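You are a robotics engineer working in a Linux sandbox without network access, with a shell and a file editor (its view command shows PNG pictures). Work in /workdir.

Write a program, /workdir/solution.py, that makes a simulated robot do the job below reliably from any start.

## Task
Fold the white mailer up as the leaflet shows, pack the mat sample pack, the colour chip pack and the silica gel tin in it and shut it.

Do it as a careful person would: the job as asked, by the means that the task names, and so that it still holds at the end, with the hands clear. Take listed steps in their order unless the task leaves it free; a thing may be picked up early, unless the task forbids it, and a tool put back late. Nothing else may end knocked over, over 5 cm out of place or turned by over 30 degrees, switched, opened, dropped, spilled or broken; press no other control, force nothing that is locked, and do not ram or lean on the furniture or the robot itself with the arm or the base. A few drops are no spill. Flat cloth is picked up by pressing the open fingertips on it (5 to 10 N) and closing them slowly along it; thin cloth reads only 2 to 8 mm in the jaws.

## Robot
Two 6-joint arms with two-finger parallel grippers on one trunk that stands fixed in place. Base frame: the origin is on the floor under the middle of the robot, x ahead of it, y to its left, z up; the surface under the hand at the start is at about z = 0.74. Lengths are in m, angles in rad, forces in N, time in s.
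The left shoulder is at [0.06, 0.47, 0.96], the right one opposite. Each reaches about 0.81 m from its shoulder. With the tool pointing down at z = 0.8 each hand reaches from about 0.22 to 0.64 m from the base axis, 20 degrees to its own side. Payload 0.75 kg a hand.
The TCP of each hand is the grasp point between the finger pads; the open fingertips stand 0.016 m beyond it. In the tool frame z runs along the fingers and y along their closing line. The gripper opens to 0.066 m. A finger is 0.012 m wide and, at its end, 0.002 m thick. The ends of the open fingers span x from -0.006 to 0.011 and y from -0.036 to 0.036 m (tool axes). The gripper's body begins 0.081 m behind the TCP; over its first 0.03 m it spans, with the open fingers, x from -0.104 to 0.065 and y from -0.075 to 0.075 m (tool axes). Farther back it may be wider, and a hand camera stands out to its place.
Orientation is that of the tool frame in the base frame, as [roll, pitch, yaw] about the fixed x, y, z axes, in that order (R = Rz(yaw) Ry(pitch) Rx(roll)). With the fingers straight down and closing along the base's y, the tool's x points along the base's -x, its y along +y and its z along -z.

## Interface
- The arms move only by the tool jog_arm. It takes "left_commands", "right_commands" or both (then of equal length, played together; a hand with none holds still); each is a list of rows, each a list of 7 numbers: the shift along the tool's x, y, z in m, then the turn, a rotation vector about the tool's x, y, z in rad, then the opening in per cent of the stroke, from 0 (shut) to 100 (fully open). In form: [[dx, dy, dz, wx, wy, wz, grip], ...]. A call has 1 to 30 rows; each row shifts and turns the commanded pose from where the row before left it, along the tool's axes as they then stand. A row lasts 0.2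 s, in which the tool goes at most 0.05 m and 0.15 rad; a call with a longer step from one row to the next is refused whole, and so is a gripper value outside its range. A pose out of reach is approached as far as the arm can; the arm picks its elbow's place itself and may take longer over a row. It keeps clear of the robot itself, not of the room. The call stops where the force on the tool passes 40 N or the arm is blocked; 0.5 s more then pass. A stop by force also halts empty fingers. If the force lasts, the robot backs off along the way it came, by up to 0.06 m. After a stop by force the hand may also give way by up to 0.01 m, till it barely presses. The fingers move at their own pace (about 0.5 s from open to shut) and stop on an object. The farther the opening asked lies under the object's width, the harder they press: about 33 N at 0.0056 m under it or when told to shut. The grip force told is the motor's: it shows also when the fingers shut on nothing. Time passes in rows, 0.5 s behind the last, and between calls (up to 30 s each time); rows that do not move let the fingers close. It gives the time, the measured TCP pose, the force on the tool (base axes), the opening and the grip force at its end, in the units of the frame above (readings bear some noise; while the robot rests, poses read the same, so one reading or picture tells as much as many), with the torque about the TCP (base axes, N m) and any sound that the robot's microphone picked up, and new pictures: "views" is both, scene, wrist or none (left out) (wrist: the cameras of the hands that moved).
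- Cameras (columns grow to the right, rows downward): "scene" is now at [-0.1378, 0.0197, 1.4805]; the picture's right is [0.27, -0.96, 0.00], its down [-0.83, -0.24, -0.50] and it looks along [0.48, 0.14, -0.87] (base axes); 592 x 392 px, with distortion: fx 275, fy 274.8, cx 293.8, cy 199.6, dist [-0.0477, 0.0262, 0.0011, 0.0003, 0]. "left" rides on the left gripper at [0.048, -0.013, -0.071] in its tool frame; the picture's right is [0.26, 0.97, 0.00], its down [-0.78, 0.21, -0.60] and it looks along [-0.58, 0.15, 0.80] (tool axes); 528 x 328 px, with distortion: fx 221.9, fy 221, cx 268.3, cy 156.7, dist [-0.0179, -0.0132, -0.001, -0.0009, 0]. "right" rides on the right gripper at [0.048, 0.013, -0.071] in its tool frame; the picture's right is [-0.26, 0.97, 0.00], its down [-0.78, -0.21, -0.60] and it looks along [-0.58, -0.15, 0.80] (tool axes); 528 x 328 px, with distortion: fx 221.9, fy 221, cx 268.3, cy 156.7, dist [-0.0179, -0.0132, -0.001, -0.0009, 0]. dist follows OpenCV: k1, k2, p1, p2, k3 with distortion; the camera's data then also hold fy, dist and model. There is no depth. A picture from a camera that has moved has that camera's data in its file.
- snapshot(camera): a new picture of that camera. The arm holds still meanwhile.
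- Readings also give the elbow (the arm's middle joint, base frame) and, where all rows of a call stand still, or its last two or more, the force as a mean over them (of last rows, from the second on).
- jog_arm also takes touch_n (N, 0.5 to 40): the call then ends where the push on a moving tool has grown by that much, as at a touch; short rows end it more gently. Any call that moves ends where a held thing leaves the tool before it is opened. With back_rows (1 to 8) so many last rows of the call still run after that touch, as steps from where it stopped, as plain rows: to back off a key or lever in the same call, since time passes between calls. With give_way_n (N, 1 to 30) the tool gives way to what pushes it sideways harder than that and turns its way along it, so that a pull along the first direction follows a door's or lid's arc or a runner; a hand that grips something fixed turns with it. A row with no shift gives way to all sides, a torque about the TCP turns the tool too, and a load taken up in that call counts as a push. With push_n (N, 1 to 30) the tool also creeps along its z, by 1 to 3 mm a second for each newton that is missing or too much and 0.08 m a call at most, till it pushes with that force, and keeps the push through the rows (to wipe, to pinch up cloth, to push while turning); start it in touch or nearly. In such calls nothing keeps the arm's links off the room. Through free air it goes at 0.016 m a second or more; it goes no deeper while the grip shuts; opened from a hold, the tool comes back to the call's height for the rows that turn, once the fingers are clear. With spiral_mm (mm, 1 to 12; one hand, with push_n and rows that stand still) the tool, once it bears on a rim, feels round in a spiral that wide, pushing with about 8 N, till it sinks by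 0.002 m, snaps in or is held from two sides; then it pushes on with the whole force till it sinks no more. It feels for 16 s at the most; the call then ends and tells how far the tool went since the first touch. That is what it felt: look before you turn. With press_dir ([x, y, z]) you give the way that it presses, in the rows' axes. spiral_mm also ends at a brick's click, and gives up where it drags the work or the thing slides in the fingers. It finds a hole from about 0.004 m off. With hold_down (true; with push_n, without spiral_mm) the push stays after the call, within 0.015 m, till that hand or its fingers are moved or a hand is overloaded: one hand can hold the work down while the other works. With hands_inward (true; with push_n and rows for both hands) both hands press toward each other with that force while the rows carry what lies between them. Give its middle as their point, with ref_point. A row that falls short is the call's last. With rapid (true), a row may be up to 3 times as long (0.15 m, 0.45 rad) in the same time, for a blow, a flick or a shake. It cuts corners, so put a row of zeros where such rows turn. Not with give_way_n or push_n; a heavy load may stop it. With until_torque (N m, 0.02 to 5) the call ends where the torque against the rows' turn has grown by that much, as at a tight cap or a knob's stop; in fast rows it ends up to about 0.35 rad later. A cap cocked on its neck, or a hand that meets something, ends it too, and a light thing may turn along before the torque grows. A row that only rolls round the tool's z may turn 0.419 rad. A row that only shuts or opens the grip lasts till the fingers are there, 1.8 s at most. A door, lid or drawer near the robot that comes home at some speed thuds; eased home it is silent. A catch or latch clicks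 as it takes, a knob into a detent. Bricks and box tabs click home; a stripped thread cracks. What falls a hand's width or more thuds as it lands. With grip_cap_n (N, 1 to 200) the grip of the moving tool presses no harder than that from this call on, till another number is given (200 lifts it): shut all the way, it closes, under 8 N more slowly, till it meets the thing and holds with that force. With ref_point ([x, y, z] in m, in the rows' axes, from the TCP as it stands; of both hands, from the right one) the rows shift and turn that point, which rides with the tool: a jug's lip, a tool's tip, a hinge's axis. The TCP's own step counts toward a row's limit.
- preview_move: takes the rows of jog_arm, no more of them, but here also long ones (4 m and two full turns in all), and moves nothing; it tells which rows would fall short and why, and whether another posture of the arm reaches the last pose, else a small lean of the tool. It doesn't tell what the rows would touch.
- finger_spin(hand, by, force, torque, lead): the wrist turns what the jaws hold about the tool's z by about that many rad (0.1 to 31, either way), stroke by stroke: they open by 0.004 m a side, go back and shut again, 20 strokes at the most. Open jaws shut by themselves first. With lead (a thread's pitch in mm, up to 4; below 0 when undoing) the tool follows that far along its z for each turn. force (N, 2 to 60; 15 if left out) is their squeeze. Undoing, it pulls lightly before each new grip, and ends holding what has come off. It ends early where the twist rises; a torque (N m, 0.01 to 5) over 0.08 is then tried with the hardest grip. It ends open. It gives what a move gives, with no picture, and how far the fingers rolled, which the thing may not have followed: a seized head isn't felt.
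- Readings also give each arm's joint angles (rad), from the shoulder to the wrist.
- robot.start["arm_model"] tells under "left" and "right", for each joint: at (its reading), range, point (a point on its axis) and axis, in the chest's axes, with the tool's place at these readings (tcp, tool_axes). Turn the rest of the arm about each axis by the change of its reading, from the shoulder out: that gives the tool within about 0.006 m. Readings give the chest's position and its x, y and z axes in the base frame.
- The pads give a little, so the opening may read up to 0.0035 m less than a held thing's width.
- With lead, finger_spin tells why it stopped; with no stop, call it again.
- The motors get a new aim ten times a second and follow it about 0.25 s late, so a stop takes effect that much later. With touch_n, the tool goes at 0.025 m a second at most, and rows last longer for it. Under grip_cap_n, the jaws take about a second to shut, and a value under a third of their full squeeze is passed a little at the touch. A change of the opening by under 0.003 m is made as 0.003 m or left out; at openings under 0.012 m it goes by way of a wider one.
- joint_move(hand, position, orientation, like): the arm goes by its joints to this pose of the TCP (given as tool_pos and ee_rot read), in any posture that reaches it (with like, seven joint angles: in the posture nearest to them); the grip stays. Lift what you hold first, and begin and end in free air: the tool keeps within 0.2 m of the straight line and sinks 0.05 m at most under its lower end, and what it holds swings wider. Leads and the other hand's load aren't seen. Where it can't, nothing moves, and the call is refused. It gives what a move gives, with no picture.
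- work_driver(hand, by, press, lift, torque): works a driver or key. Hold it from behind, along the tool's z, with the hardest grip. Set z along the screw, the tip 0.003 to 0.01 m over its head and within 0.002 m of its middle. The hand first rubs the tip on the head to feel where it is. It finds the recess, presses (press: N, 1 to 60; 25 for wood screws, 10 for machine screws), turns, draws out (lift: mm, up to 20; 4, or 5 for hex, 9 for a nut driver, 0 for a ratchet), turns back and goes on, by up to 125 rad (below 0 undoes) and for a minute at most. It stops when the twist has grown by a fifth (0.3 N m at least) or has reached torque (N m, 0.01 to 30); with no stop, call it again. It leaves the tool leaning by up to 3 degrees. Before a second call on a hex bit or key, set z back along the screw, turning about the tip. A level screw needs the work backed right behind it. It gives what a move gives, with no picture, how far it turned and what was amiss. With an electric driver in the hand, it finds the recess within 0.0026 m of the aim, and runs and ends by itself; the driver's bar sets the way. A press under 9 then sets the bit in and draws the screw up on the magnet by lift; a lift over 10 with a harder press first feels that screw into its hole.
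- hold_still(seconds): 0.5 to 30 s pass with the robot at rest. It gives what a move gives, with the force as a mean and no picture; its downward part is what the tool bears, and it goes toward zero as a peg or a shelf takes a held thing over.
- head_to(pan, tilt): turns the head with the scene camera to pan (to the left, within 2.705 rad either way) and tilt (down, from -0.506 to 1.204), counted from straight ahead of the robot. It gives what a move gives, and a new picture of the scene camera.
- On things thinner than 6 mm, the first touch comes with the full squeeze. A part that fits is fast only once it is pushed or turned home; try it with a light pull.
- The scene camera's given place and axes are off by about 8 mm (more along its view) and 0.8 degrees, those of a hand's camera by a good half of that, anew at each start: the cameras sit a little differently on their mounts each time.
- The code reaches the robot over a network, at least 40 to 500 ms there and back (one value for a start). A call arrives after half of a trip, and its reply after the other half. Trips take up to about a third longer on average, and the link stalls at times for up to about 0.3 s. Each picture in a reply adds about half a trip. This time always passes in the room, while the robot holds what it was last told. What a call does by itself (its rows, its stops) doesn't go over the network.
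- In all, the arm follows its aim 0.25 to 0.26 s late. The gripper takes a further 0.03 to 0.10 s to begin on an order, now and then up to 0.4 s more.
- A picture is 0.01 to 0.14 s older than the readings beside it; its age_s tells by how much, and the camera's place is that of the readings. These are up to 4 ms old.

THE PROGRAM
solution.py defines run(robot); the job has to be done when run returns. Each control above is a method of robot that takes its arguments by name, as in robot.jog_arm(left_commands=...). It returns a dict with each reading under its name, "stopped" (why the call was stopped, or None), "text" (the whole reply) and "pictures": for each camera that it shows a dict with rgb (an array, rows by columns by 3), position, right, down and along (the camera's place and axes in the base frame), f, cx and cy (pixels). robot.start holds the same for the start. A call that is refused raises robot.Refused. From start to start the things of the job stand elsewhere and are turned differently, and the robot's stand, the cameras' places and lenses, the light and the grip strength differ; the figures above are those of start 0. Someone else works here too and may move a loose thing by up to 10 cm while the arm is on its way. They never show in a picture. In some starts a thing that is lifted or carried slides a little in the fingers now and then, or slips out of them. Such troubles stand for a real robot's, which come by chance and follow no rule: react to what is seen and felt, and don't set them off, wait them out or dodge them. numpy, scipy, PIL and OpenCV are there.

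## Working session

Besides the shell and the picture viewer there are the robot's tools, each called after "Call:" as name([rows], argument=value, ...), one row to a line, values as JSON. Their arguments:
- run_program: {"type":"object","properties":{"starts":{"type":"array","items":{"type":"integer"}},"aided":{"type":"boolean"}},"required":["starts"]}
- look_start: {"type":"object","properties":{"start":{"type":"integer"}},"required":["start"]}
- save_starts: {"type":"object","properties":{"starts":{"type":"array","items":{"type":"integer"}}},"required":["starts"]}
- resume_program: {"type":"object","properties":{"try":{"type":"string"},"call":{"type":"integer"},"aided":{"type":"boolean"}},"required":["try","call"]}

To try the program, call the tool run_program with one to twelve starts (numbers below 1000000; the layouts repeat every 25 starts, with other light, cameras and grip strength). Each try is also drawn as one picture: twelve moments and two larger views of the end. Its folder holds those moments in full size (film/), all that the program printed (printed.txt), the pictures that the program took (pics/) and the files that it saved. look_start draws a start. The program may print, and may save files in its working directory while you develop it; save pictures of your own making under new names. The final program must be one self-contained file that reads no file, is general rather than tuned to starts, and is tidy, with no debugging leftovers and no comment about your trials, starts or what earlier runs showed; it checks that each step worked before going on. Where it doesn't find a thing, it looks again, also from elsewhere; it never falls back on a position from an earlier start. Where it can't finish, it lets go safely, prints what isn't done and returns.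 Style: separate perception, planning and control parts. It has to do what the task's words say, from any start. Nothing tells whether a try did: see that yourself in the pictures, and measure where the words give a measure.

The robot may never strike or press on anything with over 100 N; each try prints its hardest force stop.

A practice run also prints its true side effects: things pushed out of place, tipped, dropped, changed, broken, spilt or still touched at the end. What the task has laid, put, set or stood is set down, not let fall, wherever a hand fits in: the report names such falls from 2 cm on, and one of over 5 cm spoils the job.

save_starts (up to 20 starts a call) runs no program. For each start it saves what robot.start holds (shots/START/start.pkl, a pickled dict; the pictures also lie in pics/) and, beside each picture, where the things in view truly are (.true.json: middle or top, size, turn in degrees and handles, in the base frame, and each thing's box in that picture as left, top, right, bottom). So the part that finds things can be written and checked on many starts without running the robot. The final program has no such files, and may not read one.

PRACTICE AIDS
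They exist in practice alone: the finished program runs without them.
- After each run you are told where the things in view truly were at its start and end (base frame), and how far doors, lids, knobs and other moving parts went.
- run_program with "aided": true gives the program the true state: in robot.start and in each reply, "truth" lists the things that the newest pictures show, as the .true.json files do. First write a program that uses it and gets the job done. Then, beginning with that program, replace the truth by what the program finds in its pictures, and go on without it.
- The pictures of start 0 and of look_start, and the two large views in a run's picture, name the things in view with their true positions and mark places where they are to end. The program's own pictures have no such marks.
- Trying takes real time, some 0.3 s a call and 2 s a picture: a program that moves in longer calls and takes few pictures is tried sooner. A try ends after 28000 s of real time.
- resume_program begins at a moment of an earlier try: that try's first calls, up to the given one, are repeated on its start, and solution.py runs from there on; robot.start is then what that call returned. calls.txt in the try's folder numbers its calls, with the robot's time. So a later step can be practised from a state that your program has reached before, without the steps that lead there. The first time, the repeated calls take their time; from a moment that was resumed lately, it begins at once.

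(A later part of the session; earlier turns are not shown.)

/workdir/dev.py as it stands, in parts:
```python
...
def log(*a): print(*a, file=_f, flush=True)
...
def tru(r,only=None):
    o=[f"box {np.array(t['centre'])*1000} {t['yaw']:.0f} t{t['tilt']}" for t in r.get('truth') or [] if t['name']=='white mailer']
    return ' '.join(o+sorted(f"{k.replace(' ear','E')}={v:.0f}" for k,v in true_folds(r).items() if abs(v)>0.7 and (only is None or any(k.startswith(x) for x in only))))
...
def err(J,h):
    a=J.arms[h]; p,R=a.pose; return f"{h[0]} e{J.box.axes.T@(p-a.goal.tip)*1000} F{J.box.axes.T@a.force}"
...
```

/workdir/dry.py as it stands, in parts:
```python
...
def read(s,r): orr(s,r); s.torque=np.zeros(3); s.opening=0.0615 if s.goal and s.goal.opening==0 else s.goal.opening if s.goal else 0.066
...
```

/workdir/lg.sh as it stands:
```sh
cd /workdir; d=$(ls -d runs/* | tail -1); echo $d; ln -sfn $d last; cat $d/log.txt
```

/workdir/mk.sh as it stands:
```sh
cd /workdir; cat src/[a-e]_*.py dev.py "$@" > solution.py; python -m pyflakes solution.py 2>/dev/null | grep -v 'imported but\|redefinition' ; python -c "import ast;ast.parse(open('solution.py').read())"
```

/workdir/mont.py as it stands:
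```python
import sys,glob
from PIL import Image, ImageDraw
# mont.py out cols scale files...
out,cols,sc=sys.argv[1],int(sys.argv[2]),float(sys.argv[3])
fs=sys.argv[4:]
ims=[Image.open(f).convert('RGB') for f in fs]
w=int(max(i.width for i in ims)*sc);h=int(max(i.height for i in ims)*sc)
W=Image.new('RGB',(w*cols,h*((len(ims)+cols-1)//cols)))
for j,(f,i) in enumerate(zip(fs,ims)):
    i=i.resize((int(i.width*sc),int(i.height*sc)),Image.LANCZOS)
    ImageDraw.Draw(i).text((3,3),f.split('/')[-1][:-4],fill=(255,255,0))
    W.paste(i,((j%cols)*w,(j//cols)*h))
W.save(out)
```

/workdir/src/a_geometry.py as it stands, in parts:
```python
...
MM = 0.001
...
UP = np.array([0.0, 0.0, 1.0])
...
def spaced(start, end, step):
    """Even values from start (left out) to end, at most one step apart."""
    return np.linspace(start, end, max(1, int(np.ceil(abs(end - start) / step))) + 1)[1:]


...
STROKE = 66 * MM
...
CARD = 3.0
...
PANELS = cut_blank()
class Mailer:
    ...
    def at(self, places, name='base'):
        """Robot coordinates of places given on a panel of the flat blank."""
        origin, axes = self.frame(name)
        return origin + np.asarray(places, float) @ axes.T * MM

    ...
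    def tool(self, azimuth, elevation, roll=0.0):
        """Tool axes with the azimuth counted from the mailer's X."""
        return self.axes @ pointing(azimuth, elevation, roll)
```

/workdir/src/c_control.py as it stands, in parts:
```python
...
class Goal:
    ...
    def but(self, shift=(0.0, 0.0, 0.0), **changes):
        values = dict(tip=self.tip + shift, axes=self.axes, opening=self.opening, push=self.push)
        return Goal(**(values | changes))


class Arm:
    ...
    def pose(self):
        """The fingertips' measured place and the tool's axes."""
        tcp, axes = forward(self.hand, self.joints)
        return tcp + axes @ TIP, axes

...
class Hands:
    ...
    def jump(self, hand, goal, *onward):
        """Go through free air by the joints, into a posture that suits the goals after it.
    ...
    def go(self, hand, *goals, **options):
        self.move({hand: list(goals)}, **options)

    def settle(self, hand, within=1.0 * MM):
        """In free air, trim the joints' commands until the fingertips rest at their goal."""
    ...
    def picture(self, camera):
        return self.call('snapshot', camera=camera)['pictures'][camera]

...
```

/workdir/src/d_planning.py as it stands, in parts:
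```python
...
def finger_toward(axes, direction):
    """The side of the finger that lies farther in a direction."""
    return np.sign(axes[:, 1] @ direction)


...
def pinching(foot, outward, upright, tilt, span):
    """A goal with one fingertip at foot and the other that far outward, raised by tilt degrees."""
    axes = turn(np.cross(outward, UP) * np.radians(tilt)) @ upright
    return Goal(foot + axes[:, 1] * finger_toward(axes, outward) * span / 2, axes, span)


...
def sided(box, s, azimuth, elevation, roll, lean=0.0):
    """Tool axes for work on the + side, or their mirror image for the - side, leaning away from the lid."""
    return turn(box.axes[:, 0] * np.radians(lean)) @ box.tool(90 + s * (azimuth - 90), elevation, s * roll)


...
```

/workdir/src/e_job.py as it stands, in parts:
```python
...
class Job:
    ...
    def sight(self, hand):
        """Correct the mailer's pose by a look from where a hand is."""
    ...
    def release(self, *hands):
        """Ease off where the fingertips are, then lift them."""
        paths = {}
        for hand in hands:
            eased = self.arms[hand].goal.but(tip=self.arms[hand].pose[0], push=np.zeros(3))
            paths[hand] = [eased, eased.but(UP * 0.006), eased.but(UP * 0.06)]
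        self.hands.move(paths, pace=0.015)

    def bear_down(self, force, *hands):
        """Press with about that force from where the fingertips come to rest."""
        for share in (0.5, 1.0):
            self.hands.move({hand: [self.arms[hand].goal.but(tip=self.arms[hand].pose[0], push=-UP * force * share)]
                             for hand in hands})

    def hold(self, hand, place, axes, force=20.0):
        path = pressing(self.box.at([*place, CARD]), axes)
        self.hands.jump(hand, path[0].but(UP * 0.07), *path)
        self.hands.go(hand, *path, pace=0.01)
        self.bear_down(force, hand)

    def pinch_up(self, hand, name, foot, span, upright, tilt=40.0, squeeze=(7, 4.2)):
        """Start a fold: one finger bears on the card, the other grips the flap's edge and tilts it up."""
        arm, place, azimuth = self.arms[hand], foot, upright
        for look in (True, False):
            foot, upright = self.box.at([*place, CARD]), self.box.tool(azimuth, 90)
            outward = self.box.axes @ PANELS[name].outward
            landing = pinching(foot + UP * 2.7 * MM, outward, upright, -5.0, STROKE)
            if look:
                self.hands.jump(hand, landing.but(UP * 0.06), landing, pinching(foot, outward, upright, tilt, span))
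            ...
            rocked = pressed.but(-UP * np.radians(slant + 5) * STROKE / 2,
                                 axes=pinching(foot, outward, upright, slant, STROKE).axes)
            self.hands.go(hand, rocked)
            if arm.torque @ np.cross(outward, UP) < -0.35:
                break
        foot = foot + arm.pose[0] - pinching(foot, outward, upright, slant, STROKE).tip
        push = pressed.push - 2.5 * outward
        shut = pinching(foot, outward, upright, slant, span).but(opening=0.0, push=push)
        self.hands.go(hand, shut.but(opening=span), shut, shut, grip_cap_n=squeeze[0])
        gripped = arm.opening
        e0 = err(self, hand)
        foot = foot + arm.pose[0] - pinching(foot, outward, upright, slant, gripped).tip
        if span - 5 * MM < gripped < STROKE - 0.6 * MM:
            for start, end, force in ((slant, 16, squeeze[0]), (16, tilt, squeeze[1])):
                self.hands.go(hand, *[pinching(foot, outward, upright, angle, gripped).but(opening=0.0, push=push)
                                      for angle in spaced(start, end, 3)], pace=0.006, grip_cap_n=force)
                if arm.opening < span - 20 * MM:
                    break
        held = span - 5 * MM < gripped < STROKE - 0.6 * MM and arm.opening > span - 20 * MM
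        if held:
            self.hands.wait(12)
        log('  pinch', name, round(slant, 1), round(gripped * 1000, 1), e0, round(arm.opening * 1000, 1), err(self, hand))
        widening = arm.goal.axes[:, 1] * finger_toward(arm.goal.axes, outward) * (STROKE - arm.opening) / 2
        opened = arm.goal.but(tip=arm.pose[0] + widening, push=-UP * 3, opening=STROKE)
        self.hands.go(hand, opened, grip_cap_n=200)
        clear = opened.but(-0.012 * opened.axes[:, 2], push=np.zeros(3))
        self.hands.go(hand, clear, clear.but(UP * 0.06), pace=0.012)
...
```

```bash
cd /workdir && for d in runs/02[0-9]* runs/03[25]*; do echo $d; grep -i 'front' $d/log.txt | cut -c1-220 | head -12; done; grep -n 'front' runs/035_start7/solution.py | tail -8
```

```text
runs/020_start7
pry 4 r e[ 0.1 -0.2 -2.5] F[-7.3 -4.5 -3.9] box [388.   7. 741.] -95 t0 front=2
runs/021_start7
pry 0 r e[-0.8  0.3 -0.3] F[ -7.5 -11.6  -2.6] box [389.   7. 741.] -95 t0 front=1
pry 4 r e[-0.3  0.5 -1.2] F[ -6.9 -10.7  -4. ] box [389.   7. 741.] -95 t0 front=4
runs/022_start7
t0 r e[-0.1 -0.3 -0.2] F[ 1.9 -1.2 11.4] o60.5 g8.6 box [388.   6. 742.] -95 t0 frontE+=4
t3 r e[ 0.2 -0.7 -0.2] F[ 1.8 -0.2  9.8] o59.2 g8.1 box [388.   6. 742.] -95 t0 frontE+=8
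t6 r e[ 2.2 -1.1 -0.7] F[ 4.3 -1.9 10.6] o54.5 g7.9 box [388.   6. 742.] -95 t0 frontE+=11
t10 r e[ 2.9 -1.5 -1.3] F[ 6.  -1.5 11.4] o53.0 g8.2 box [388.   6. 742.] -95 t0 frontE+=16
t15 r e[ 5.3 -1.4 -2.6] F[ 6.  -2.6 10.1] o45.7 g8.5 box [388.   8. 742.] -95 t0 frontE+=20
t20 r e[ 5.6 -1.6 -3.3] F[ 6.5 -2.7  9.6] o45.7 g9.5 box [388.   8. 742.] -95 t0 frontE+=24
t27 r e[ 5.7 -1.6 -3.8] F[ 8.2 -2.7 10. ] o43.2 g8.1 box [389.   9. 742.] -95 t0 frontE+=32
t35 r e[ 5.2 -1.  -4. ] F[ 9.1 -2.5  8.2] o39.5 g6.1 box [390.  11. 742.] -95 t0 frontE+=40
t42 r e[ 4.2  0.4 -3. ] F[ 9.4 -2.4  8.8] o34.8 g7.5 box [391.  13. 742.] -96 t0 frontE+=46
released r e[-0.1  0.6 -0.6] F[-2.4  0.8 -2.8] o66.0 g0.0 box [393.  16. 742.] -96 t0 frontE+=16
runs/023_start7
runs/024_start7
t0 r e[-0.1 -0.1 -0.1] F[ 6.9 -4.2 22.7] o62.8 g8.4 tilt0.4 T[0.03, -0.78, -0.06] box [387.   6. 741.] -95 t0 front=1
t3 r e[-0.5 -0.   0.6] F[ 5.8 -2.7 21.1] o62.8 g8.4 tilt-2.7 T[0.12, -0.84, -0.03] box [387.   6. 741.] -95 t0 front=4
t6 r e[-0.9  0.1  0.6] F[ 4.9 -3.1 21.6] o62.5 g8.2 tilt-5.4 T[0.1, -0.88, -0.04] box [387.   6. 741.] -95 t0 front=7
t10 r e[-1.1  0.1  0.8] F[ 4.7 -2.5 21.1] o62.5 g8.0 tilt-9.2 T[0.04, -0.92, -0.06] box [387.   6. 741.] -95 t0 front=11
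t20 r e[-2.4  0.7  1.8] F[ 2.  -2.6 21.1] o62.0 g8.6 tilt-19.3 T[0.11, -0.85, -0.01] box [387.   6. 741.] -95 t0 front=22
t30 r e[-2.8  0.6  3. ] F[ 1.9 -3.5 21.4] o60.2 g6.5 tilt-29.2 T[0.09, -0.72, -0.04] box [387.   6. 741.] -95 t0 front=31
t42 r e[-3.3 -0.3  2.7] F[ 2.6 -3.3 23.2] o58.3 g8.6 tilt-40.9 T[0.16, -0.68, -0.02] box [387.   6. 741.] -95 t0 front=42
runs/025_start7
t3 r e[-0.4 -0.   0.3] F[ 5.2 -3.6 21.8] o63.0 g8.6 tilt-2.6 T[0.08, -0.85, -0.03] box [387.   7. 741.] -95 t0 front=4
t20 r e[-2.1  0.5  1.7] F[ 3.9 -2.8 21.9] o62.2 g8.5 tilt-19.2 T[0.06, -0.88, -0.04] box [387.   7. 741.] -95 t0 front=22
t42 r e[-2.9 -0.4  2.4] F[ 0.8 -1.8 20.9] o59.0 g9.2 tilt-40.8 T[0.14, -0.67, 0.19] box [387.   7. 741.] -95 t0 front=42
released r e[-0.2 -1.7 -2.9] F[ 0.5 -0.6 -2.5] o66.0 g0.0 tilt-42.3 T[0.03, -0.06, -0.03] box [389.   7. 742.] -97 t0 backE-=1 front=16
at edge r e[ 0.1  0.5 -1.2] F[ 5.  -4.3  1.3] o30.5 g0.8 tilt-18.1 T[0.04, 0.03, 0.02] box [389.   7. 741.] -97 t0 backE-=1 front=18 wing-=1
66 r e[ -0.9 -15.2  -6.1] F[ 1.  -3.8 -4.5] o30.7 g2.4 tilt-17.3 T[0.1, -0.03, 0.05] box [390.   7. 746.] -97 t5 back=5 backE-=1 front=41 wing-=1
to 70 r e[ -1.9 -16.2  -5.6] F[ 1.8 -6.1 -3.6] o30.7 g2.5 tilt-17.3 T[0.05, 0.0, 0.01] box [390.   7. 746.] -97 t5 back=5 backE-=1 front=45 wing-=1
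   back r e[-1.6 -0.2  1.8] F[-1.8  0.3  2. ] o30.0 g0.0 tilt-18.1 T[-0.09, 0.03, -0.05] box [390.   7. 741.] -97 t0 backE-=1 front=21 wing-=1
to 90 r e[ -4.6 -15.5  -1.1] F[ 6.2 -7.   1.2] o30.7 g2.2 tilt-17.2 T[0.04, -0.01, 0.04] box [390.   7. 742.] -96 t1 back=1 backE-=1 front=71 wing-=1
   back r e[-0.6  0.2 -0.6] F[-2.3  0.3  1.5] o30.0 g0.1 tilt-18.0 T[-0.09, 0.03, -0.05] box [390.   7. 741.] -96 t0 backE-=1 front=35 wing-=1
to 110 r e[ -5.2 -14.5   0.5] F[ 6.4 -5.7  3.1] o30.5 g1.2 tilt-17.5 T[0.02, 0.07, 0.01] box [390.   7. 741.] -96 t0 backE-=1 front=92 wing-=1
   back r e[-0.3  0.2 -0.8] F[-5.8  1.8 -2. ] o30.0 g0.3 tilt-18.2 T[-0.09, 0.06, -0.05] box [390.   7. 741.] -96 t0 backE-=1 front=51 wing-=1
runs/026_start7
66 r e[-0.9 -3.2 -1.1] F[ 0.6 -4.2 -3.2] box [390.   7. 741.] -96 t0 front=64
to 100 0 r e[-0.8 -3.1 -0.1] F[ 4.6 -6.1  0.8] box [390.   7. 741.] -96 t0 front=95
   back r e[-1.5  0.3  2.2] F[-1.1 -0.1  1.1] box [390.   7. 741.] -96 t0 front=48
to 100 0 r e[ 0.4 -2.6 -0.6] F[ 5.6 -5.7 -0.1] box [390.   7. 741.] -96 t0 front=96
   back r e[-1.2  0.   2. ] F[-1.8  0.5  2.2] box [390.   7. 741.] -96 t0 front=51
to 100 20 r e[ 0.5  2.1 -1.1] F[ 2.6 -3.9  1.3] box [390.   7. 741.] -96 t0 front=101
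   back r e[-1.2  1.2  1.5] F[-1.2  0.5  1. ] box [390.   7. 741.] -96 t0 front=59
   25 s later r e[ 1.9 -0.1 -2.6] F[0.5 0.6 0.4] box [390.   7. 741.] -96 t0 front=59
to 120 0 r e[ 0.8 -0.3 -0.4] F[ 5.7 -5.2  1.6] box [390.   7. 741.] -96 t0 front=117
   back r e[-0.5 -0.4  1.1] F[-0.1  0.2  1.3] box [390.   7. 741.] -96 t0 front=63
to 130 0 r e[ 1.2 -0.8  1. ] F[ 4.7 -5.7  2.4] box [390.   7. 741.] -96 t0 front=127
   back r e[-1.  -0.7  0.7] F[-6.1  2.3 -1.6] box [390.   7. 741.] -96 t0 front=68
runs/027_start7
66 r e[ 0.6 -2.3 -3. ] F[ 0.5 -2.3 -4.8] box [390.   7. 742.] -96 t0 front=63
to 112 30 r e[ 0.2  0.6 -2.1] F[ 2.7 -2.5  1. ] box [391.   7. 741.] -95 t0 front=110
   back r e[-1.7  0.1  2.3] F[-1.3  1.1  1.7] box [391.   7. 741.] -95 t0 front=65
to 112 30 r e[-0.   2.8 -0.2] F[ 1.2 -2.7  1.7] box [391.   7. 741.] -95 t0 front=112
   back r e[-1.3  0.7  1.6] F[-1.3 -0.2  1.5] box [391.   7. 741.] -95 t0 front=66
to 112 90 r e[-0.3  4.2 -0.7] F[-0.1 -1.6  2.6] box [391.   7. 741.] -95 t0 front=113
   back r e[-1.2  0.6  1.3] F[-0.9  0.8  1.7] box [391.   7. 741.] -95 t0 front=66
to 135 30 r e[-0.3  3.5 -0.9] F[ 1.  -2.5  1.6] box [391.   7. 741.] -95 t0 front=134
   back r e[-0.9 -0.7 -1.2] F[-7.   2.1 -2.4] box [391.   7. 741.] -95 t0 front=80
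to 135 90 r e[-0.1  4.3 -1.7] F[ 1.2 -2.1  2.6] box [392.   8. 741.] -95 t0 front=135 frontE+=-2 frontE-=-2
   back r e[-1.5 -0.7  1.2] F[-6.8  1.4 -1.8] box [392.   8. 741.] -95 t0 front=80 frontE+=-1 frontE-=-1
to 150 60 r e[-2.3  0.4  2.5] F[ 2.1 -2.7  7.6] box [392.   8. 741.] -95 t0 front=142 frontE+=-17 frontE-=-17
runs/028_start7
  pinch front 47.8 47.8 r e[-1.2 -9.3 -0.9] F[ 6.4 -6.1 25.1]
front False r e[ 1.1 -0.7 -2.4] F[ 0.3  0.6 -2.3] box [408.   3. 742.] -92 t0
    J.overbend(front_stroke(J.box),20,[(0,-5,60)]); see(J,'right','front'); J.release('left'); B=look_true(J); mark(J,'front')
runs/029_start7
front
front r e[ 0.1  0.4 -0.7] F[ 0.4 -0.7 -3. ] box [416.   2. 742.] -91 t0
runs/032_start7
front slant -0.8 o65.8 T-0.76 r e[-0.3  0.2  0.4] F[ 2.7 -2.1 20.5] box [416.   2. 742.] -91 t0
  2 o59.5 T-0.72 r e[-0.3  0.  -0.3] F[ 2.4 -2.7 18.9] box [416.   3. 742.] -91 t0 front=3
  5 o59.5 T-0.72 r e[-0.7 -0.1 -0.2] F[ 1.9 -2.8 18.3] box [416.   3. 742.] -91 t0 front=5
runs/035_start7
front S8 slant -0.8 o65.8 g0.1 T-0.83 r e[-0.2  0.2  0.5] F[ 3.6 -3.1 24.3] 
  10 o62.5 g6.9 T-0.90 r e[-1.3  0.2  0.5] F[ 1.5 -4.3 22.4] box [417.   3. 741.] -91 t0 front=11
  20 o62.2 g6.5 T-0.91 r e[-2.1  0.4  1.3] F[ 1.8 -5.3 23.5] box [417.   3. 741.] -91 t0 front=21
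  40 o59.2 g10.3 T-0.59 r e[-2.7 -0.2  1.3] F[ 2.4 -6.  23.3] box [417.   3. 741.] -91 t0 front=40
 shut o55.5 g12.3 T-0.42 r e[2.  1.1 0.2] F[-4.3  8.3 13.9] box [421.   0. 742.] -95 t0 front=16
  10 o54.0 g14.0 T-0.56 r e[ 2.8 -1.9 -3.4] F[-5.9  7.9 10.8] box [418.  -1. 741.] -95 t0 back=10 backE+=-1 front=16
  20 o54.0 g13.7 T-0.59 r e[ 4.2 -2.6 -3.8] F[-4.1  6.8 11.2] box [417.  -1. 741.] -95 t0 back=20 backE+=-2 front=16
  40 o53.7 g13.7 T-0.51 r e[ 7.4 -2.7 -5. ] F[ 1.6  1.  12.2] box [417.  -1. 741.] -95 t0 back=39 backE+=-4 front=16
893:        goal = on_face(shape, 'front', (40, depth - 112.7), axes, 0.03, [finger_toward(axes, -UP)])
894:        stroke.add(shape, 'front', goal, None, squeeze)
909:    name, y = wall + ' ear' + MARK[s], {'front': -1, 'back': 1}[wall]
910:    keys = {'front': ((-14, 160, 33), (25, 160, 37), (100, 162, 37), (130, 170, 30), (158, 178, 26)),
1147:TN={'front wall':'front','back wall':'back','lid':'lid','tuck flap':'tuck'}
1149:    for _a,_b in (('outer wall','outer'),('wall top','top'),('inner wall','inner'),('front ear','front ear'),('back ear','back ear'),('lid wing','wing')): TN[f'{_w} {_a}']=_b+_m
1239:        if pin(J,'right','front',(75,-50),0.0627,180,S): break
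1240:    J.box=J.box.folded({'front':15})
```

View /workdir/runs/038_start7/film.png

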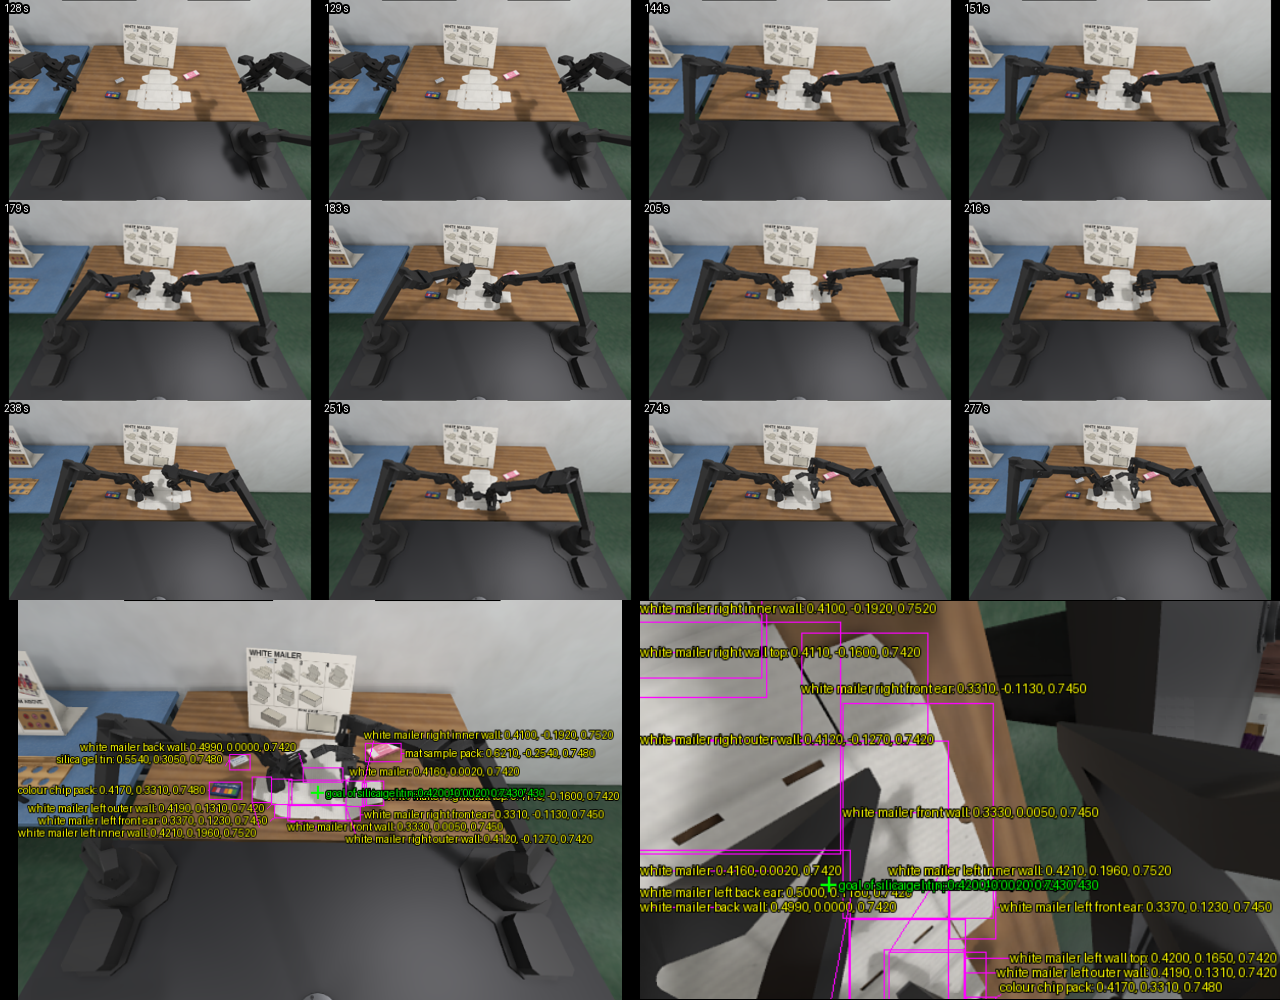

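```bash
cd /workdir && cat runs/035_start7/log.txt | cut -c1-200; sed -n '1200,1260p' runs/035_start7/solution.py
```

```text
   sight 156/234 d(-1.6,-3.1,-0.5)
front S8 slant -0.8 o65.8 g0.1 T-0.83 r e[-0.2  0.2  0.5] F[ 3.6 -3.1 24.3] 
 shut o63.0 g8.4 T-0.87 r e[ 0.  -0.1  0.2] F[ 4.1 -6.5 26. ] box [417.   3. 742.] -91 t0
  10 o62.5 g6.9 T-0.90 r e[-1.3  0.2  0.5] F[ 1.5 -4.3 22.4] box [417.   3. 741.] -91 t0 front=11
  20 o62.2 g6.5 T-0.91 r e[-2.1  0.4  1.3] F[ 1.8 -5.3 23.5] box [417.   3. 741.] -91 t0 front=21
  40 o59.2 g10.3 T-0.59 r e[-2.7 -0.2  1.3] F[ 2.4 -6.  23.3] box [417.   3. 741.] -91 t0 front=40
   sight 146/266 d(-2.2,-4.6,0.8)
back S15 slant -3.6 o66.0 g0.2 T-0.31 r e[ 0.5  0.  -0.4] F[-5.8  8.  12.4] 
 shut o55.5 g12.3 T-0.42 r e[2.  1.1 0.2] F[-4.3  8.3 13.9] box [421.   0. 742.] -95 t0 front=16
  10 o54.0 g14.0 T-0.56 r e[ 2.8 -1.9 -3.4] F[-5.9  7.9 10.8] box [418.  -1. 741.] -95 t0 back=10 backE+=-1 front=16
  20 o54.0 g13.7 T-0.59 r e[ 4.2 -2.6 -3.8] F[-4.1  6.8 11.2] box [417.  -1. 741.] -95 t0 back=20 backE+=-2 front=16
  40 o53.7 g13.7 T-0.51 r e[ 7.4 -2.7 -5. ] F[ 1.6  1.  12.2] box [417.  -1. 741.] -95 t0 back=39 backE+=-4 front=16
calls 124 time 47
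    r=J.hands.robot.last; t=[t for t in r.get('truth') or [] if t['name']=='white mailer']
    if t:
        t=t[0]; F=true_folds(r); b=fit.mailer
        log(f"   sight {fit.agreeing}/{fit.expected} d({(b.x-t['centre'][0])*1000:.1f},{(b.y-t['centre'][1])*1000:.1f},{np.degrees(wrap(b.yaw-np.radians(t['yaw']))):.1f})",*[f"{k.replace(' ear','E')}:{b.folds[k]:.0f}/{v:.0f}" for k,v in F.items() if abs(b.folds[k]-v)>3])
def see(J,h,tag,only=None): J.hands.picture('scene'); log(tag,err(J,h),tru(J.hands.robot.last,only))
def look_true(J): J.hands.picture('scene'); return true_box(J)
RESUME='028_start7/mark_slid.pkl'
def st(J,hand,tag,ax,pic=True):
    a=J.arms[hand]; g=J.hands.robot.last[hand+'_grasp_force']
    if pic: J.hands.picture(hand)
    log(tag,'o%.1f g%.1f'%(a.opening*1000,g),'T%.2f'%(a.torque@ax),err(J,hand),tru(J.hands.robot.last) if pic else '')
def pin(self,hand,name,place,span,azimuth,squeeze,extra=0,pace=0.006,steps=(10,20,40),inward=2):
    arm=self.arms[hand]
    for look in (True, False):
        foot, upright = self.box.at([*place, CARD]), self.box.tool(azimuth, 90)
        outward = self.box.axes @ PANELS[name].outward
        landing = pinching(foot + UP * 2.7 * MM, outward, upright, -5.0, STROKE)
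        if look:
            self.hands.jump(hand, landing.but(UP * 0.06), landing, pinching(foot, outward, upright, 40, span)); self.hands.go(hand,landing.but(UP*0.06)); self.sight(hand)
    ax=np.cross(outward,UP)
    self.hands.go(hand, *[landing.but(UP * height * MM) for height in (30, 5)], pace=0.008); self.hands.settle(hand); self.hands.go(hand,landing.but(-UP*0.0015),pace=0.004)
    self.bear_down(31.0, hand); pressed = arm.goal
    for slant in np.arange(-4.4, 1.5, 0.4):
        self.hands.go(hand, pressed.but(-UP * np.radians(slant + 5) * STROKE / 2, axes=pinching(foot, outward, upright, slant, STROKE).axes))
        if arm.torque @ ax < -0.3: break
    st(self,hand,f'{name} S{squeeze} slant {slant:.1f}',ax,False); slant+=extra; push=pressed.push-inward*outward
    foot = foot + arm.pose[0] - pinching(foot, outward, upright, slant, STROKE).tip
    shut = pinching(foot, outward, upright, slant, span).but(opening=0.0, push=push)
    self.hands.go(hand, shut.but(opening=span), shut, shut, grip_cap_n=squeeze); st(self,hand,f' shut',ax); gripped=arm.opening
    foot = foot + arm.pose[0] - pinching(foot, outward, upright, slant, gripped).tip
    for a in steps:
        if arm.opening<0.05: break
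        self.hands.go(hand,*[pinching(foot, outward, upright, b, gripped).but(opening=0.0, push=push) for b in spaced(slant,a,6)],pace=pace); slant=a; st(self,hand,f'  {a}',ax)
    ok=arm.opening>0.05
    widening = arm.goal.axes[:, 1] * finger_toward(arm.goal.axes, outward) * (STROKE - arm.opening) / 2
    self.hands.go(hand, arm.goal.but(tip=arm.pose[0] + widening, push=-UP * 3, opening=STROKE), grip_cap_n=200)
    self.release(hand); return ok
def exp(J):
    for S in (8,11,15):
        if pin(J,'right','front',(75,-50),0.0627,180,S): break
    J.box=J.box.folded({'front':15})
    for S in (15,19):
        if pin(J,'right','back',(104,49.6),0.061,180,S): break
```

```bash
cd /workdir && ls runs/035_start7/pics runs/035_start7/film; cat runs/035_start7/printed.txt | head; python mont.py v/a.png 3 0.8 $(ls runs/035_start7/pics/*right.png | tail -6)
```

```text
runs/035_start7/film:
00_128s.png
01_129s.png
02_136s.png
03_136s.png
04_143s.png
05_155s.png
06_164s.png
07_173s.png
08_186s.png
09_186s.png
10_197s.png
11_197s.png

runs/035_start7/pics:
099_scene.json
099_scene.png
102_right.json
102_right.png
122_right.json
122_right.png
124_right.json
124_right.png
126_right.json
126_right.png
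128_right.json
128_right.png
134_right.json
134_right.png
148_right.json
148_right.png
150_right.json
150_right.png
152_right.json
152_right.png
154_right.json
154_right.png
```

View /workdir/v/a.png

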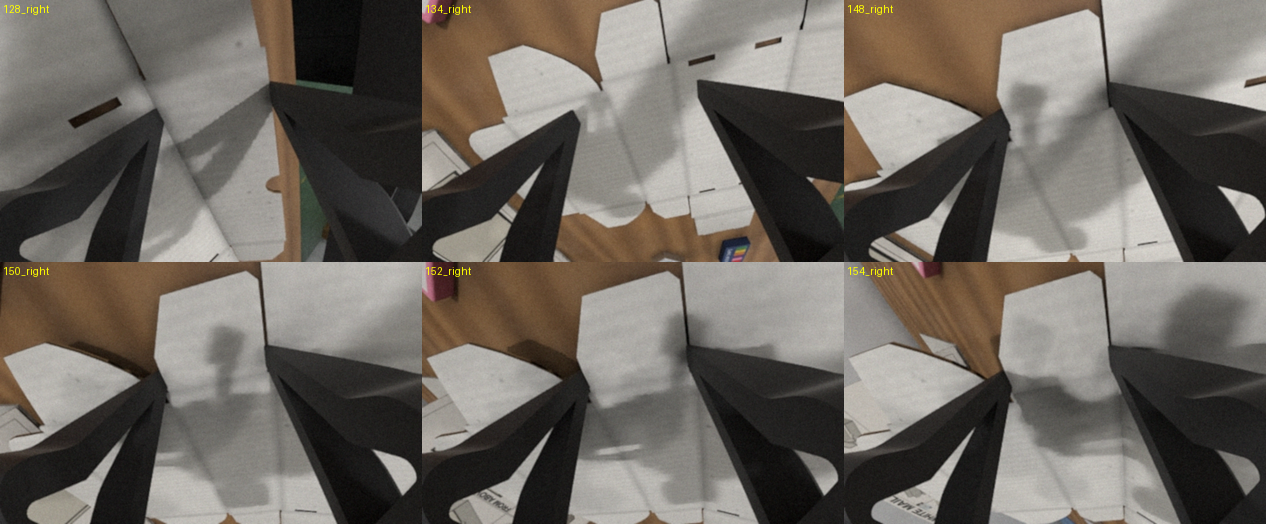

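```bash
cd /workdir && cp exp.py exp_main.py && cat > exp2.py <<'E'
RESUME='028_start7/mark_slid.pkl'
def st(J,hand,tag,ax,pic=True):
    a=J.arms[hand]; g=J.hands.robot.last[hand+'_grasp_force']
    if pic: J.hands.picture(hand)
    log(tag,'o%.1f g%.1f'%(a.opening*1000,g),'T%.2f'%(a.torque@ax),err(J,hand),tru(J.hands.robot.last,('front',)) if pic else '')
def pin(self,hand,name,place,span,azimuth,squeeze,extra=0,pace=0.006,steps=(10,20,40),inward=2.5):
    arm=self.arms[hand]
    for look in (True, False):
        foot, upright = self.box.at([*place, CARD]), self.box.tool(azimuth, 90)
        outward = self.box.axes @ PANELS[name].outward
        landing = pinching(foot + UP * 2.7 * MM, outward, upright, -5.0, STROKE)
        if look:
            self.hands.jump(hand, landing.but(UP * 0.06), landing, pinching(foot, outward, upright, 40, span)); self.hands.go(hand,landing.but(UP*0.06)); self.sight(hand)
    ax=np.cross(outward,UP)
    self.hands.go(hand, *[landing.but(UP * height * MM) for height in (30, 5)], pace=0.008); self.hands.settle(hand); self.hands.go(hand,landing.but(-UP*0.0015),pace=0.004)
    self.bear_down(31.0, hand); pressed = arm.goal
    for slant in np.arange(-4.4, 1.5, 0.5):
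        self.hands.go(hand, pressed.but(-UP * np.radians(slant + 5) * STROKE / 2, axes=pinching(foot, outward, upright, slant, STROKE).axes))
        log('   ',round(slant,1),'T%.2f'%(arm.torque@ax))
        if arm.torque @ ax < -0.35: break
    st(self,hand,f'{name} S{squeeze} slant {slant:.1f}',ax,False); slant+=extra; push=pressed.push-inward*outward
    foot = foot + arm.pose[0] - pinching(foot, outward, upright, slant, STROKE).tip
    shut = pinching(foot, outward, upright, slant, span).but(opening=0.0, push=push)
    self.hands.go(hand, shut.but(opening=span), shut, shut, grip_cap_n=squeeze); st(self,hand,f' shut',ax); gripped=arm.opening
    foot = foot + arm.pose[0] - pinching(foot, outward, upright, slant, gripped).tip
    for a in steps:
        if arm.opening<0.05: break
        self.hands.go(hand,*[pinching(foot, outward, upright, b, gripped).but(opening=0.0, push=push) for b in spaced(slant,a,6)],pace=pace); slant=a; st(self,hand,f'  {a}',ax)
    ok=arm.opening>0.05
    widening = arm.goal.axes[:, 1] * finger_toward(arm.goal.axes, outward) * (STROKE - arm.opening) / 2
    self.hands.go(hand, arm.goal.but(tip=arm.pose[0] + widening, push=-UP * 3, opening=STROKE), grip_cap_n=200)
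    self.release(hand); return ok
def exp(J):
    J.hold('left',(-35,0),sided(J.box,1,0,52,90),16)
    for S in (8.5,8.5):
        if pin(J,'right','front',(84,-50),0.0627,180,S,steps=(4,8,12,16,20,26,33,40)): break
E
sh mk.sh exp2.py
```

```text
(no output)
```

Call:
resume_program(try="028_start7", call=73, aided=true)

```text
start 7: the program ran to its end; ended at 215 s after 71 calls; force stops 0; side effects: sm box is still touched; picture: runs/039_start7/film.png
truly, at the start (base frame, m): white mailer middle [0.354, 0.041, 0.741], turned -92.0 degrees; mat sample pack middle [0.621, -0.254, 0.748], turned 118.0 degrees; white mailer inside top [0.358, 0.041, 0.743], turned -92.0 degrees; colour chip pack middle [0.417, 0.331, 0.748], turned -97.0 degrees; silica gel tin middle [0.554, 0.305, 0.748], turned -56.0 degrees; white mailer left inner wall middle [0.36, 0.237, 0.741], turned to 0.0 degrees (shut 90.0, open 0.0); white mailer right front ear middle [0.269, -0.075, 0.741], turned to -0.0 degrees (shut 90.0, open 0.0); white mailer right outer wall middle [0.351, -0.088, 0.741], turned to -0.0 degrees (shut 90.0, open 0.0); white mailer left wall top middle [0.359, 0.204, 0.741], turned to 0.0 degrees (shut 90.0, open 0.0); white mailer right wall top middle [0.35, -0.122, 0.741], turned to 0.0 degrees (shut 90.0, open 0.0); white mailer right inner wall middle [0.349, -0.155, 0.741], turned to 0.0 degrees (shut 90.0, open 0.0); white mailer front wall middle [0.272, 0.043, 0.741], turned to -0.0 degrees (shut 90.0, open 0.0); white mailer left back ear middle [0.439, 0.156, 0.741], turned to 0.0 degrees (shut 90.0, open 0.0); white mailer left outer wall middle [0.358, 0.17, 0.741], turned to -0.0 degrees (shut 90.0, open 0.0); white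 mailer left lid wing middle [0.522, 0.145, 0.741], turned to 0.0 degrees (shut 90.0, open 0.0); white mailer right back ear middle [0.433, -0.079, 0.741], turned to 0.0 degrees (shut 90.0, open 0.0)
truly, at the end (base frame, m): white mailer middle [0.416, 0.003, 0.741], turned -91.0 degrees; mat sample pack middle [0.621, -0.254, 0.748], turned 118.0 degrees; white mailer inside top [0.42, 0.003, 0.743], turned -91.0 degrees; colour chip pack middle [0.417, 0.331, 0.748], turned -97.0 degrees; white mailer left outer wall middle [0.419, 0.132, 0.742], turned to 0.2 degrees (shut 90.0, open 0.0); white mailer front wall middle [0.334, 0.005, 0.747], turned to 10.9 degrees (shut 90.0, open 0.0); white mailer right front ear middle [0.333, -0.113, 0.747], turned to 0.0 degrees (shut 90.0, open 0.0); white mailer back wall middle [0.499, 0.001, 0.742], turned to 0.0 degrees (shut 90.0, open 0.0); white mailer left front ear middle [0.338, 0.123, 0.747], turned to 0.0 degrees (shut 90.0, open 0.0); white mailer left back ear middle [0.5, 0.119, 0.742], turned to 0.1 degrees (shut 90.0, open 0.0); white mailer left wall top middle [0.42, 0.166, 0.742], turned to 0.1 degrees (shut 90.0, open 0.0); white mailer right outer wall middle [0.413, -0.126, 0.742], turned to 0.8 degrees (shut 90.0, open 0.0); white mailer right wall top middle [0.413, -0.16, 0.742], turned to -0.1 degrees (shut 90.0, open 0.0); white mailer left inner wall middle [0.421, 0.199, 0.742], turned to 0.0 degrees (shut 90.0, open 0.0); white mailer right inner wall middle [0.412, -0.193, 0.743], turned to -0.1 degrees (shut 90.0, open 0.0); white mailer lid middle [0.581, -0.001, 0.742], turned to -0.0 degrees (shut 90.0, open 0.0)
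truly, parts that move: white mailer left inner wall turns from 90 (shut) to 0 (open) degrees: 0 at the start, 0 to 0.1 on the way, 0 at the end; white mailer right front ear turns from 90 (shut) to 0 (open) degrees: -0 at the start, -0 to -0 on the way, 0 at the end; white mailer right outer wall turns from 90 (shut) to 0 (open) degrees: -0 at the start, -0 to 0.8 on the way, 0.8 at the end; white mailer left wall top turns from 90 (shut) to 0 (open) degrees: 0 at the start, 0 to 0.2 on the way, 0.1 at the end; white mailer right wall top turns from 90 (shut) to 0 (open) degrees: 0 at the start, -0.1 to 0 on the way, -0.1 at the end; white mailer right inner wall turns from 90 (shut) to 0 (open) degrees: 0 at the start, -0.1 to 0 on the way, -0.1 at the end; white mailer front wall turns from 90 (shut) to 0 (open) degrees: -0 at the start, -0 to 32.1 on the way, 10.9 at the end; white mailer left back ear turns from 90 (shut) to 0 (open) degrees: 0 at the start, 0 to 0.1 on the way, 0.1 at the end
```

```bash
cd /workdir && sh lg.sh; python mont.py v/a.png 3 0.8 $(ls last/pics/*right.png | head -9)
```

```text
runs/039_start7
   sight 134/243 d(-1.5,-3.5,-0.5)
    -4.4 T0.68
    -3.9 T0.66
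    -3.4 T0.69
    -2.9 T0.69
    -2.4 T0.65
    -1.9 T0.61
    -1.4 T0.14
    -0.9 T-0.85
front S8.5 slant -0.9 o66.0 g0.4 T-0.85 r e[0.  0.1 0.5] F[ 2.4 -2.7 22.1] 
 shut o62.5 g7.7 T-0.79 r e[0.  0.2 0.1] F[ 1.8 -4.2 22.3] box [416.   3. 741.] -91 t0
  4 o62.5 g7.6 T-0.85 r e[-0.7  0.1  0.2] F[ 3.6 -5.3 24.5] box [416.   3. 741.] -91 t0 front=5
  8 o62.2 g7.6 T-0.87 r e[-1.   0.3  0.5] F[ 2.5 -4.2 21.4] box [416.   3. 741.] -91 t0 front=9
  12 o62.2 g6.8 T-0.92 r e[-1.4  0.5  0.9] F[ 1.7 -3.8 23.6] box [416.   3. 741.] -91 t0 front=13
  16 o62.0 g6.0 T-0.89 r e[-2.2  0.4  1. ] F[ 1.9 -4.4 22.3] box [416.   3. 741.] -91 t0 front=17
  20 o62.0 g5.8 T-0.91 r e[-2.3  0.6  1.2] F[ 0.5 -3.3 21.4] box [416.   3. 741.] -91 t0 front=21
  26 o43.2 g0.1 T-0.34 r e[-0.5  6.5 -1.8] F[-3.9  1.4 18.3] box [416.   3. 741.] -91 t0 front=5
   sight 118/245 d(-1.4,-3.9,-0.2) front:0/5
    -4.4 T0.72
    -3.9 T0.72
    -3.4 T0.72
    -2.9 T0.75
    -2.4 T0.76
    -1.9 T0.60
    -1.4 T-0.80
front S8.5 slant -1.4 o65.8 g0.0 T-0.80 r e[-0.1  0.2  0.4] F[ 5.9 -4.8 24.3] 
 shut o61.7 g6.6 T-0.66 r e[ 0.1  0.6 -0.1] F[ 5.9 -7.  24. ] box [417.   3. 741.] -91 t0 front=5
  4 o61.7 g6.4 T-0.74 r e[-0.6  0.2  0.5] F[ 5.5 -5.9 23.8] box [417.   3. 741.] -91 t0 front=10
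  8 o61.5 g5.6 T-0.83 r e[-1.2  0.2  0.4] F[ 4.1 -5.5 22.4] box [417.   3. 741.] -91 t0 front=14
  12 o61.5 g5.7 T-0.84 r e[-1.5  0.5  0.8] F[ 4.7 -6.3 23.9] box [417.   3. 741.] -91 t0 front=19
  16 o61.0 g8.6 T-0.76 r e[-1.8  0.7  1.4] F[ 2.4 -4.9 23.9] box [417.   3. 741.] -91 t0 front=22
  20 o61.0 g8.1 T-0.86 r e[-2.4  0.9  1.4] F[ 3.1 -5.8 21.7] box [417.   3. 741.] -91 t0 front=27
  26 o60.0 g5.0 T-1.27 r e[-2.6  0.6  1.9] F[ 7.1 -8.5 22.5] box [417.   3. 741.] -91 t0 front=32
  33 o38.0 g0.0 T-0.53 r e[ 0.3  6.1 -3.5] F[-3.7  3.  13.1] box [416.   2. 741.] -91 t0 front=11
calls 144 time 50
```

View /workdir/v/a.png

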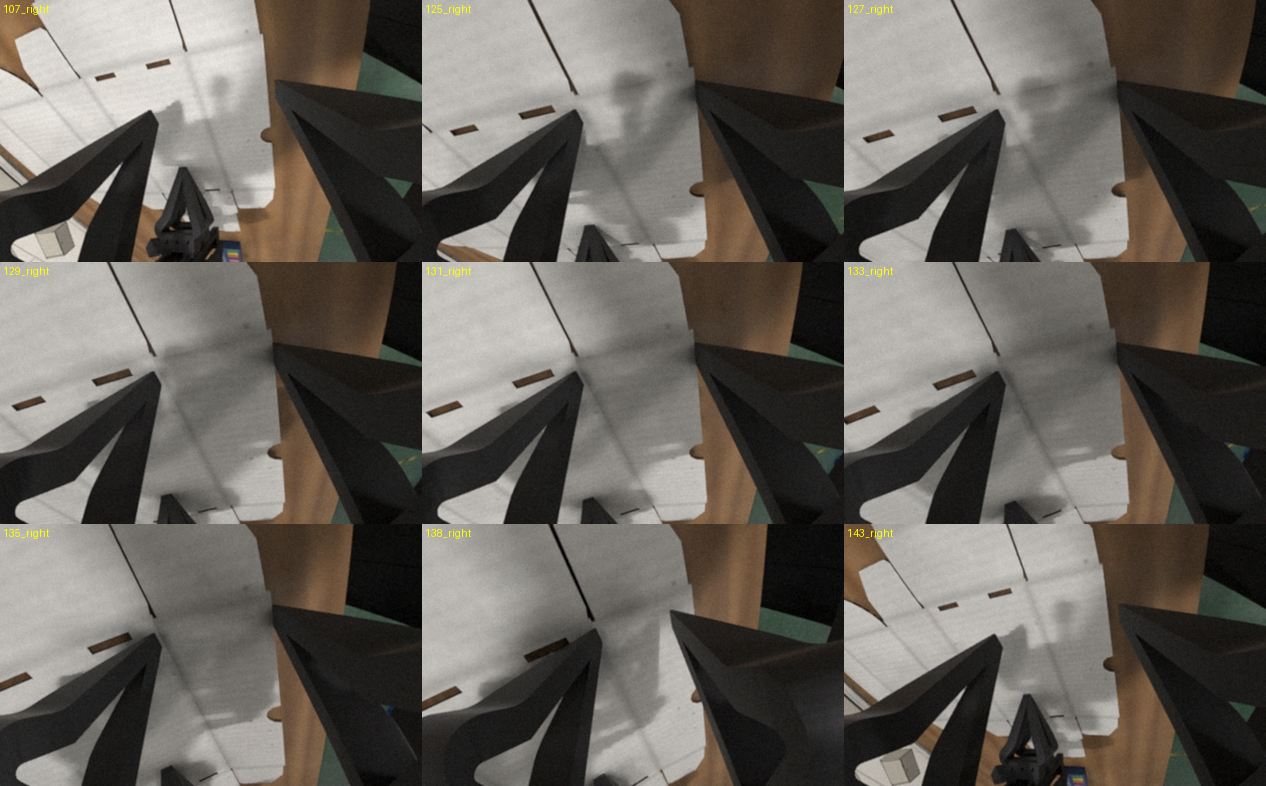

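```bash
cd /workdir && python - <<'E'
p='src/e_job.py'; s=open(p).read()
a=s.index("            for start, end, force in ((slant, 16"); b=s.index("        held = span - 5")
s=s[:a]+"""            self.hands.go(hand, *[pinching(foot, outward, upright, angle, gripped).but(opening=0.0, push=push)
                                  for angle in spaced(slant, tilt, 3)], pace=0.006)
"""+s[b:]
s=s.replace("grip_cap_n=squeeze[0])","grip_cap_n=squeeze)").replace("squeeze=(7, 4.2))","squeeze=7.0)")
open(p,'w').write(s)
p='exp.py'; s=open(p).read()
s=s.replace("(7,4.2)","7.5").replace("(8.5,8)","11")
open(p,'w').write(s)
E
sh mk.sh exp.py
```

```text
(no output)
```

Call:
resume_program(try="028_start7", call=73, aided=true)

```text
start 7: the program ran to its end; ended at 280 s after 69 calls; force stops 0; side effects: none; picture: runs/040_start7/film.png
truly, at the start (base frame, m): white mailer middle [0.354, 0.041, 0.741], turned -92.0 degrees; mat sample pack middle [0.621, -0.254, 0.748], turned 118.0 degrees; white mailer inside top [0.358, 0.041, 0.743], turned -92.0 degrees; colour chip pack middle [0.417, 0.331, 0.748], turned -97.0 degrees; silica gel tin middle [0.554, 0.305, 0.748], turned -56.0 degrees; white mailer left inner wall middle [0.36, 0.237, 0.741], turned to 0.0 degrees (shut 90.0, open 0.0); white mailer right front ear middle [0.269, -0.075, 0.741], turned to -0.0 degrees (shut 90.0, open 0.0); white mailer right outer wall middle [0.351, -0.088, 0.741], turned to -0.0 degrees (shut 90.0, open 0.0); white mailer left wall top middle [0.359, 0.204, 0.741], turned to 0.0 degrees (shut 90.0, open 0.0); white mailer right wall top middle [0.35, -0.122, 0.741], turned to 0.0 degrees (shut 90.0, open 0.0); white mailer right inner wall middle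 [0.349, -0.155, 0.741], turned to 0.0 degrees (shut 90.0, open 0.0); white mailer front wall middle [0.272, 0.043, 0.741], turned to -0.0 degrees (shut 90.0, open 0.0); white mailer left back ear middle [0.439, 0.156, 0.741], turned to 0.0 degrees (shut 90.0, open 0.0); white mailer left outer wall middle [0.358, 0.17, 0.741], turned to -0.0 degrees (shut 90.0, open 0.0); white mailer left lid wing middle [0.522, 0.145, 0.741], turned to 0.0 degrees (shut 90.0, open 0.0); white mailer right back ear middle [0.433, -0.079, 0.741], turned to 0.0 degrees (shut 90.0, open 0.0)
truly, at the end (base frame, m): white mailer middle [0.413, 0.0, 0.741], turned -92.0 degrees; mat sample pack middle [0.621, -0.254, 0.748], turned 118.0 degrees; white mailer inside top [0.417, 0.0, 0.743], turned -92.0 degrees; colour chip pack middle [0.417, 0.331, 0.748], turned -97.0 degrees; silica gel tin middle [0.554, 0.305, 0.748], turned -56.0 degrees; white mailer left outer wall middle [0.417, 0.129, 0.742], turned to 0.6 degrees (shut 90.0, open 0.0); white mailer right front ear middle [0.328, -0.116, 0.744], turned to 0.0 degrees (shut 90.0, open 0.0); white mailer front wall middle [0.331, 0.002, 0.745], turned to 5.8 degrees (shut 90.0, open 0.0); white mailer back wall middle [0.497, -0.003, 0.741], turned to -0.0 degrees (shut 90.0, open 0.0); white mailer left front ear middle [0.336, 0.12, 0.744], turned to 0.0 degrees (shut 90.0, open 0.0); white mailer left back ear middle [0.499, 0.115, 0.742], turned to 0.1 degrees (shut 90.0, open 0.0); white mailer right outer wall middle [0.41, -0.129, 0.742], turned to 0.5 degrees (shut 90.0, open 0.0); white mailer left wall top middle [0.418, 0.163, 0.742], turned to -0.6 degrees (shut 90.0, open 0.0); white mailer right wall top middle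 [0.409, -0.163, 0.742], turned to 0.5 degrees (shut 90.0, open 0.0); white mailer left inner wall middle [0.419, 0.194, 0.752], turned to 20.1 degrees (shut 90.0, open 0.0); white mailer right inner wall middle [0.408, -0.194, 0.754], turned to 21.8 degrees (shut 90.0, open 0.0)
truly, parts that move: white mailer left inner wall turns from 90 (shut) to 0 (open) degrees: 0 at the start, 0 to 41.4 on the way, 20.1 at the end; white mailer right front ear turns from 90 (shut) to 0 (open) degrees: -0 at the start, -0 to -0 on the way, 0 at the end; white mailer right outer wall turns from 90 (shut) to 0 (open) degrees: -0 at the start, -0.2 to 0.6 on the way, 0.5 at the end; white mailer left wall top turns from 90 (shut) to 0 (open) degrees: 0 at the start, -0.7 to 0.8 on the way, -0.6 at the end; white mailer right wall top turns from 90 (shut) to 0 (open) degrees: 0 at the start, 0 to 5.8 on the way, 0.5 at the end; white mailer right inner wall turns from 90 (shut) to 0 (open) degrees: 0 at the start, 0 to 44.1 on the way, 21.8 at the end; white mailer front wall turns from 90 (shut) to 0 (open) degrees: -0 at the start, -0 to 5.8 on the way, 5.8 at the end; white mailer left back ear turns from 90 (shut) to 0 (open) degrees: 0 at the start, 0 to 0.1 on the way, 0.1 at the end
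```

```bash
cd /workdir && sh lg.sh
```

```text
runs/040_start7
   sight 80/149 d(0.6,-1.6,-0.8)
   landed l e[-0.   0.3  2.1] F[-1.1 -1.2  8.3]
  pinch inner- -1.9 59.2 l e[ 1.   0.  -0.1] F[-5.5 -3.5 24.2] 56.5 l e[0.5 0.1 0.7] F[-3.4 -1.4 22.7]
inner- True l e[ 0.8 -0.2 -0.6] F[ 1.8  1.1 -2.4] box [416.   2. 741.] -91 t0 inner-=20
   sight 82/139 d(-0.4,-1.5,-0.9)
   landed r e[ 0.  -0.5  1. ] F[ 0.7 -1.7  6. ]
  pinch inner+ -3.4 63.5 r e[ 1.   0.  -0.1] F[ 5.1 -3.1 24.3] 60.0 r e[-0.5 -3.  -4.7] F[ 3.2  0.2 17.9]
inner+ True r e[ 1.4 -0.6 -1.6] F[-0.9  0.7 -2.3] box [415.   2. 741.] -91 t0 inner+=22 top+=1
   sight 137/245 d(-1.0,-3.5,-0.5)
   landed r e[-0.4  0.8  0.9] F[-0.4 -0.5  1.7]
  pinch front -0.9 63.8 r e[ 0.2 -0.6  0. ] F[ 6.7 -7.3 27.2] 19.5 r e[  3.6   7.1 -10.3] F[-1.1  0.4 10.3]
front False r e[-0.6 -0.1 -1. ] F[-0.3 -1.1 -2.4] box [413.   0. 741.] -92 t0 front=6 inner+=22 inner-=20
   sight 75/109 d(-0.1,4.0,0.9) front:15/6
Traceback (most recent call last):
  File "solution.py", line 1192, in run
    try: exp(J)
         ~~~^^^
  File "solution.py", line 1245, in exp
    pinches(J); prop(J); walls(J); ears(J,1); roll(J,1)
    ~~~~~~~^^^
  File "solution.py", line 1217, in pinches
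    J.release('left'); J.sight('right'); assert all(oks); mark(J,'pinched')
                                                ~~~^^^^^
AssertionError

calls 142 time 77
```

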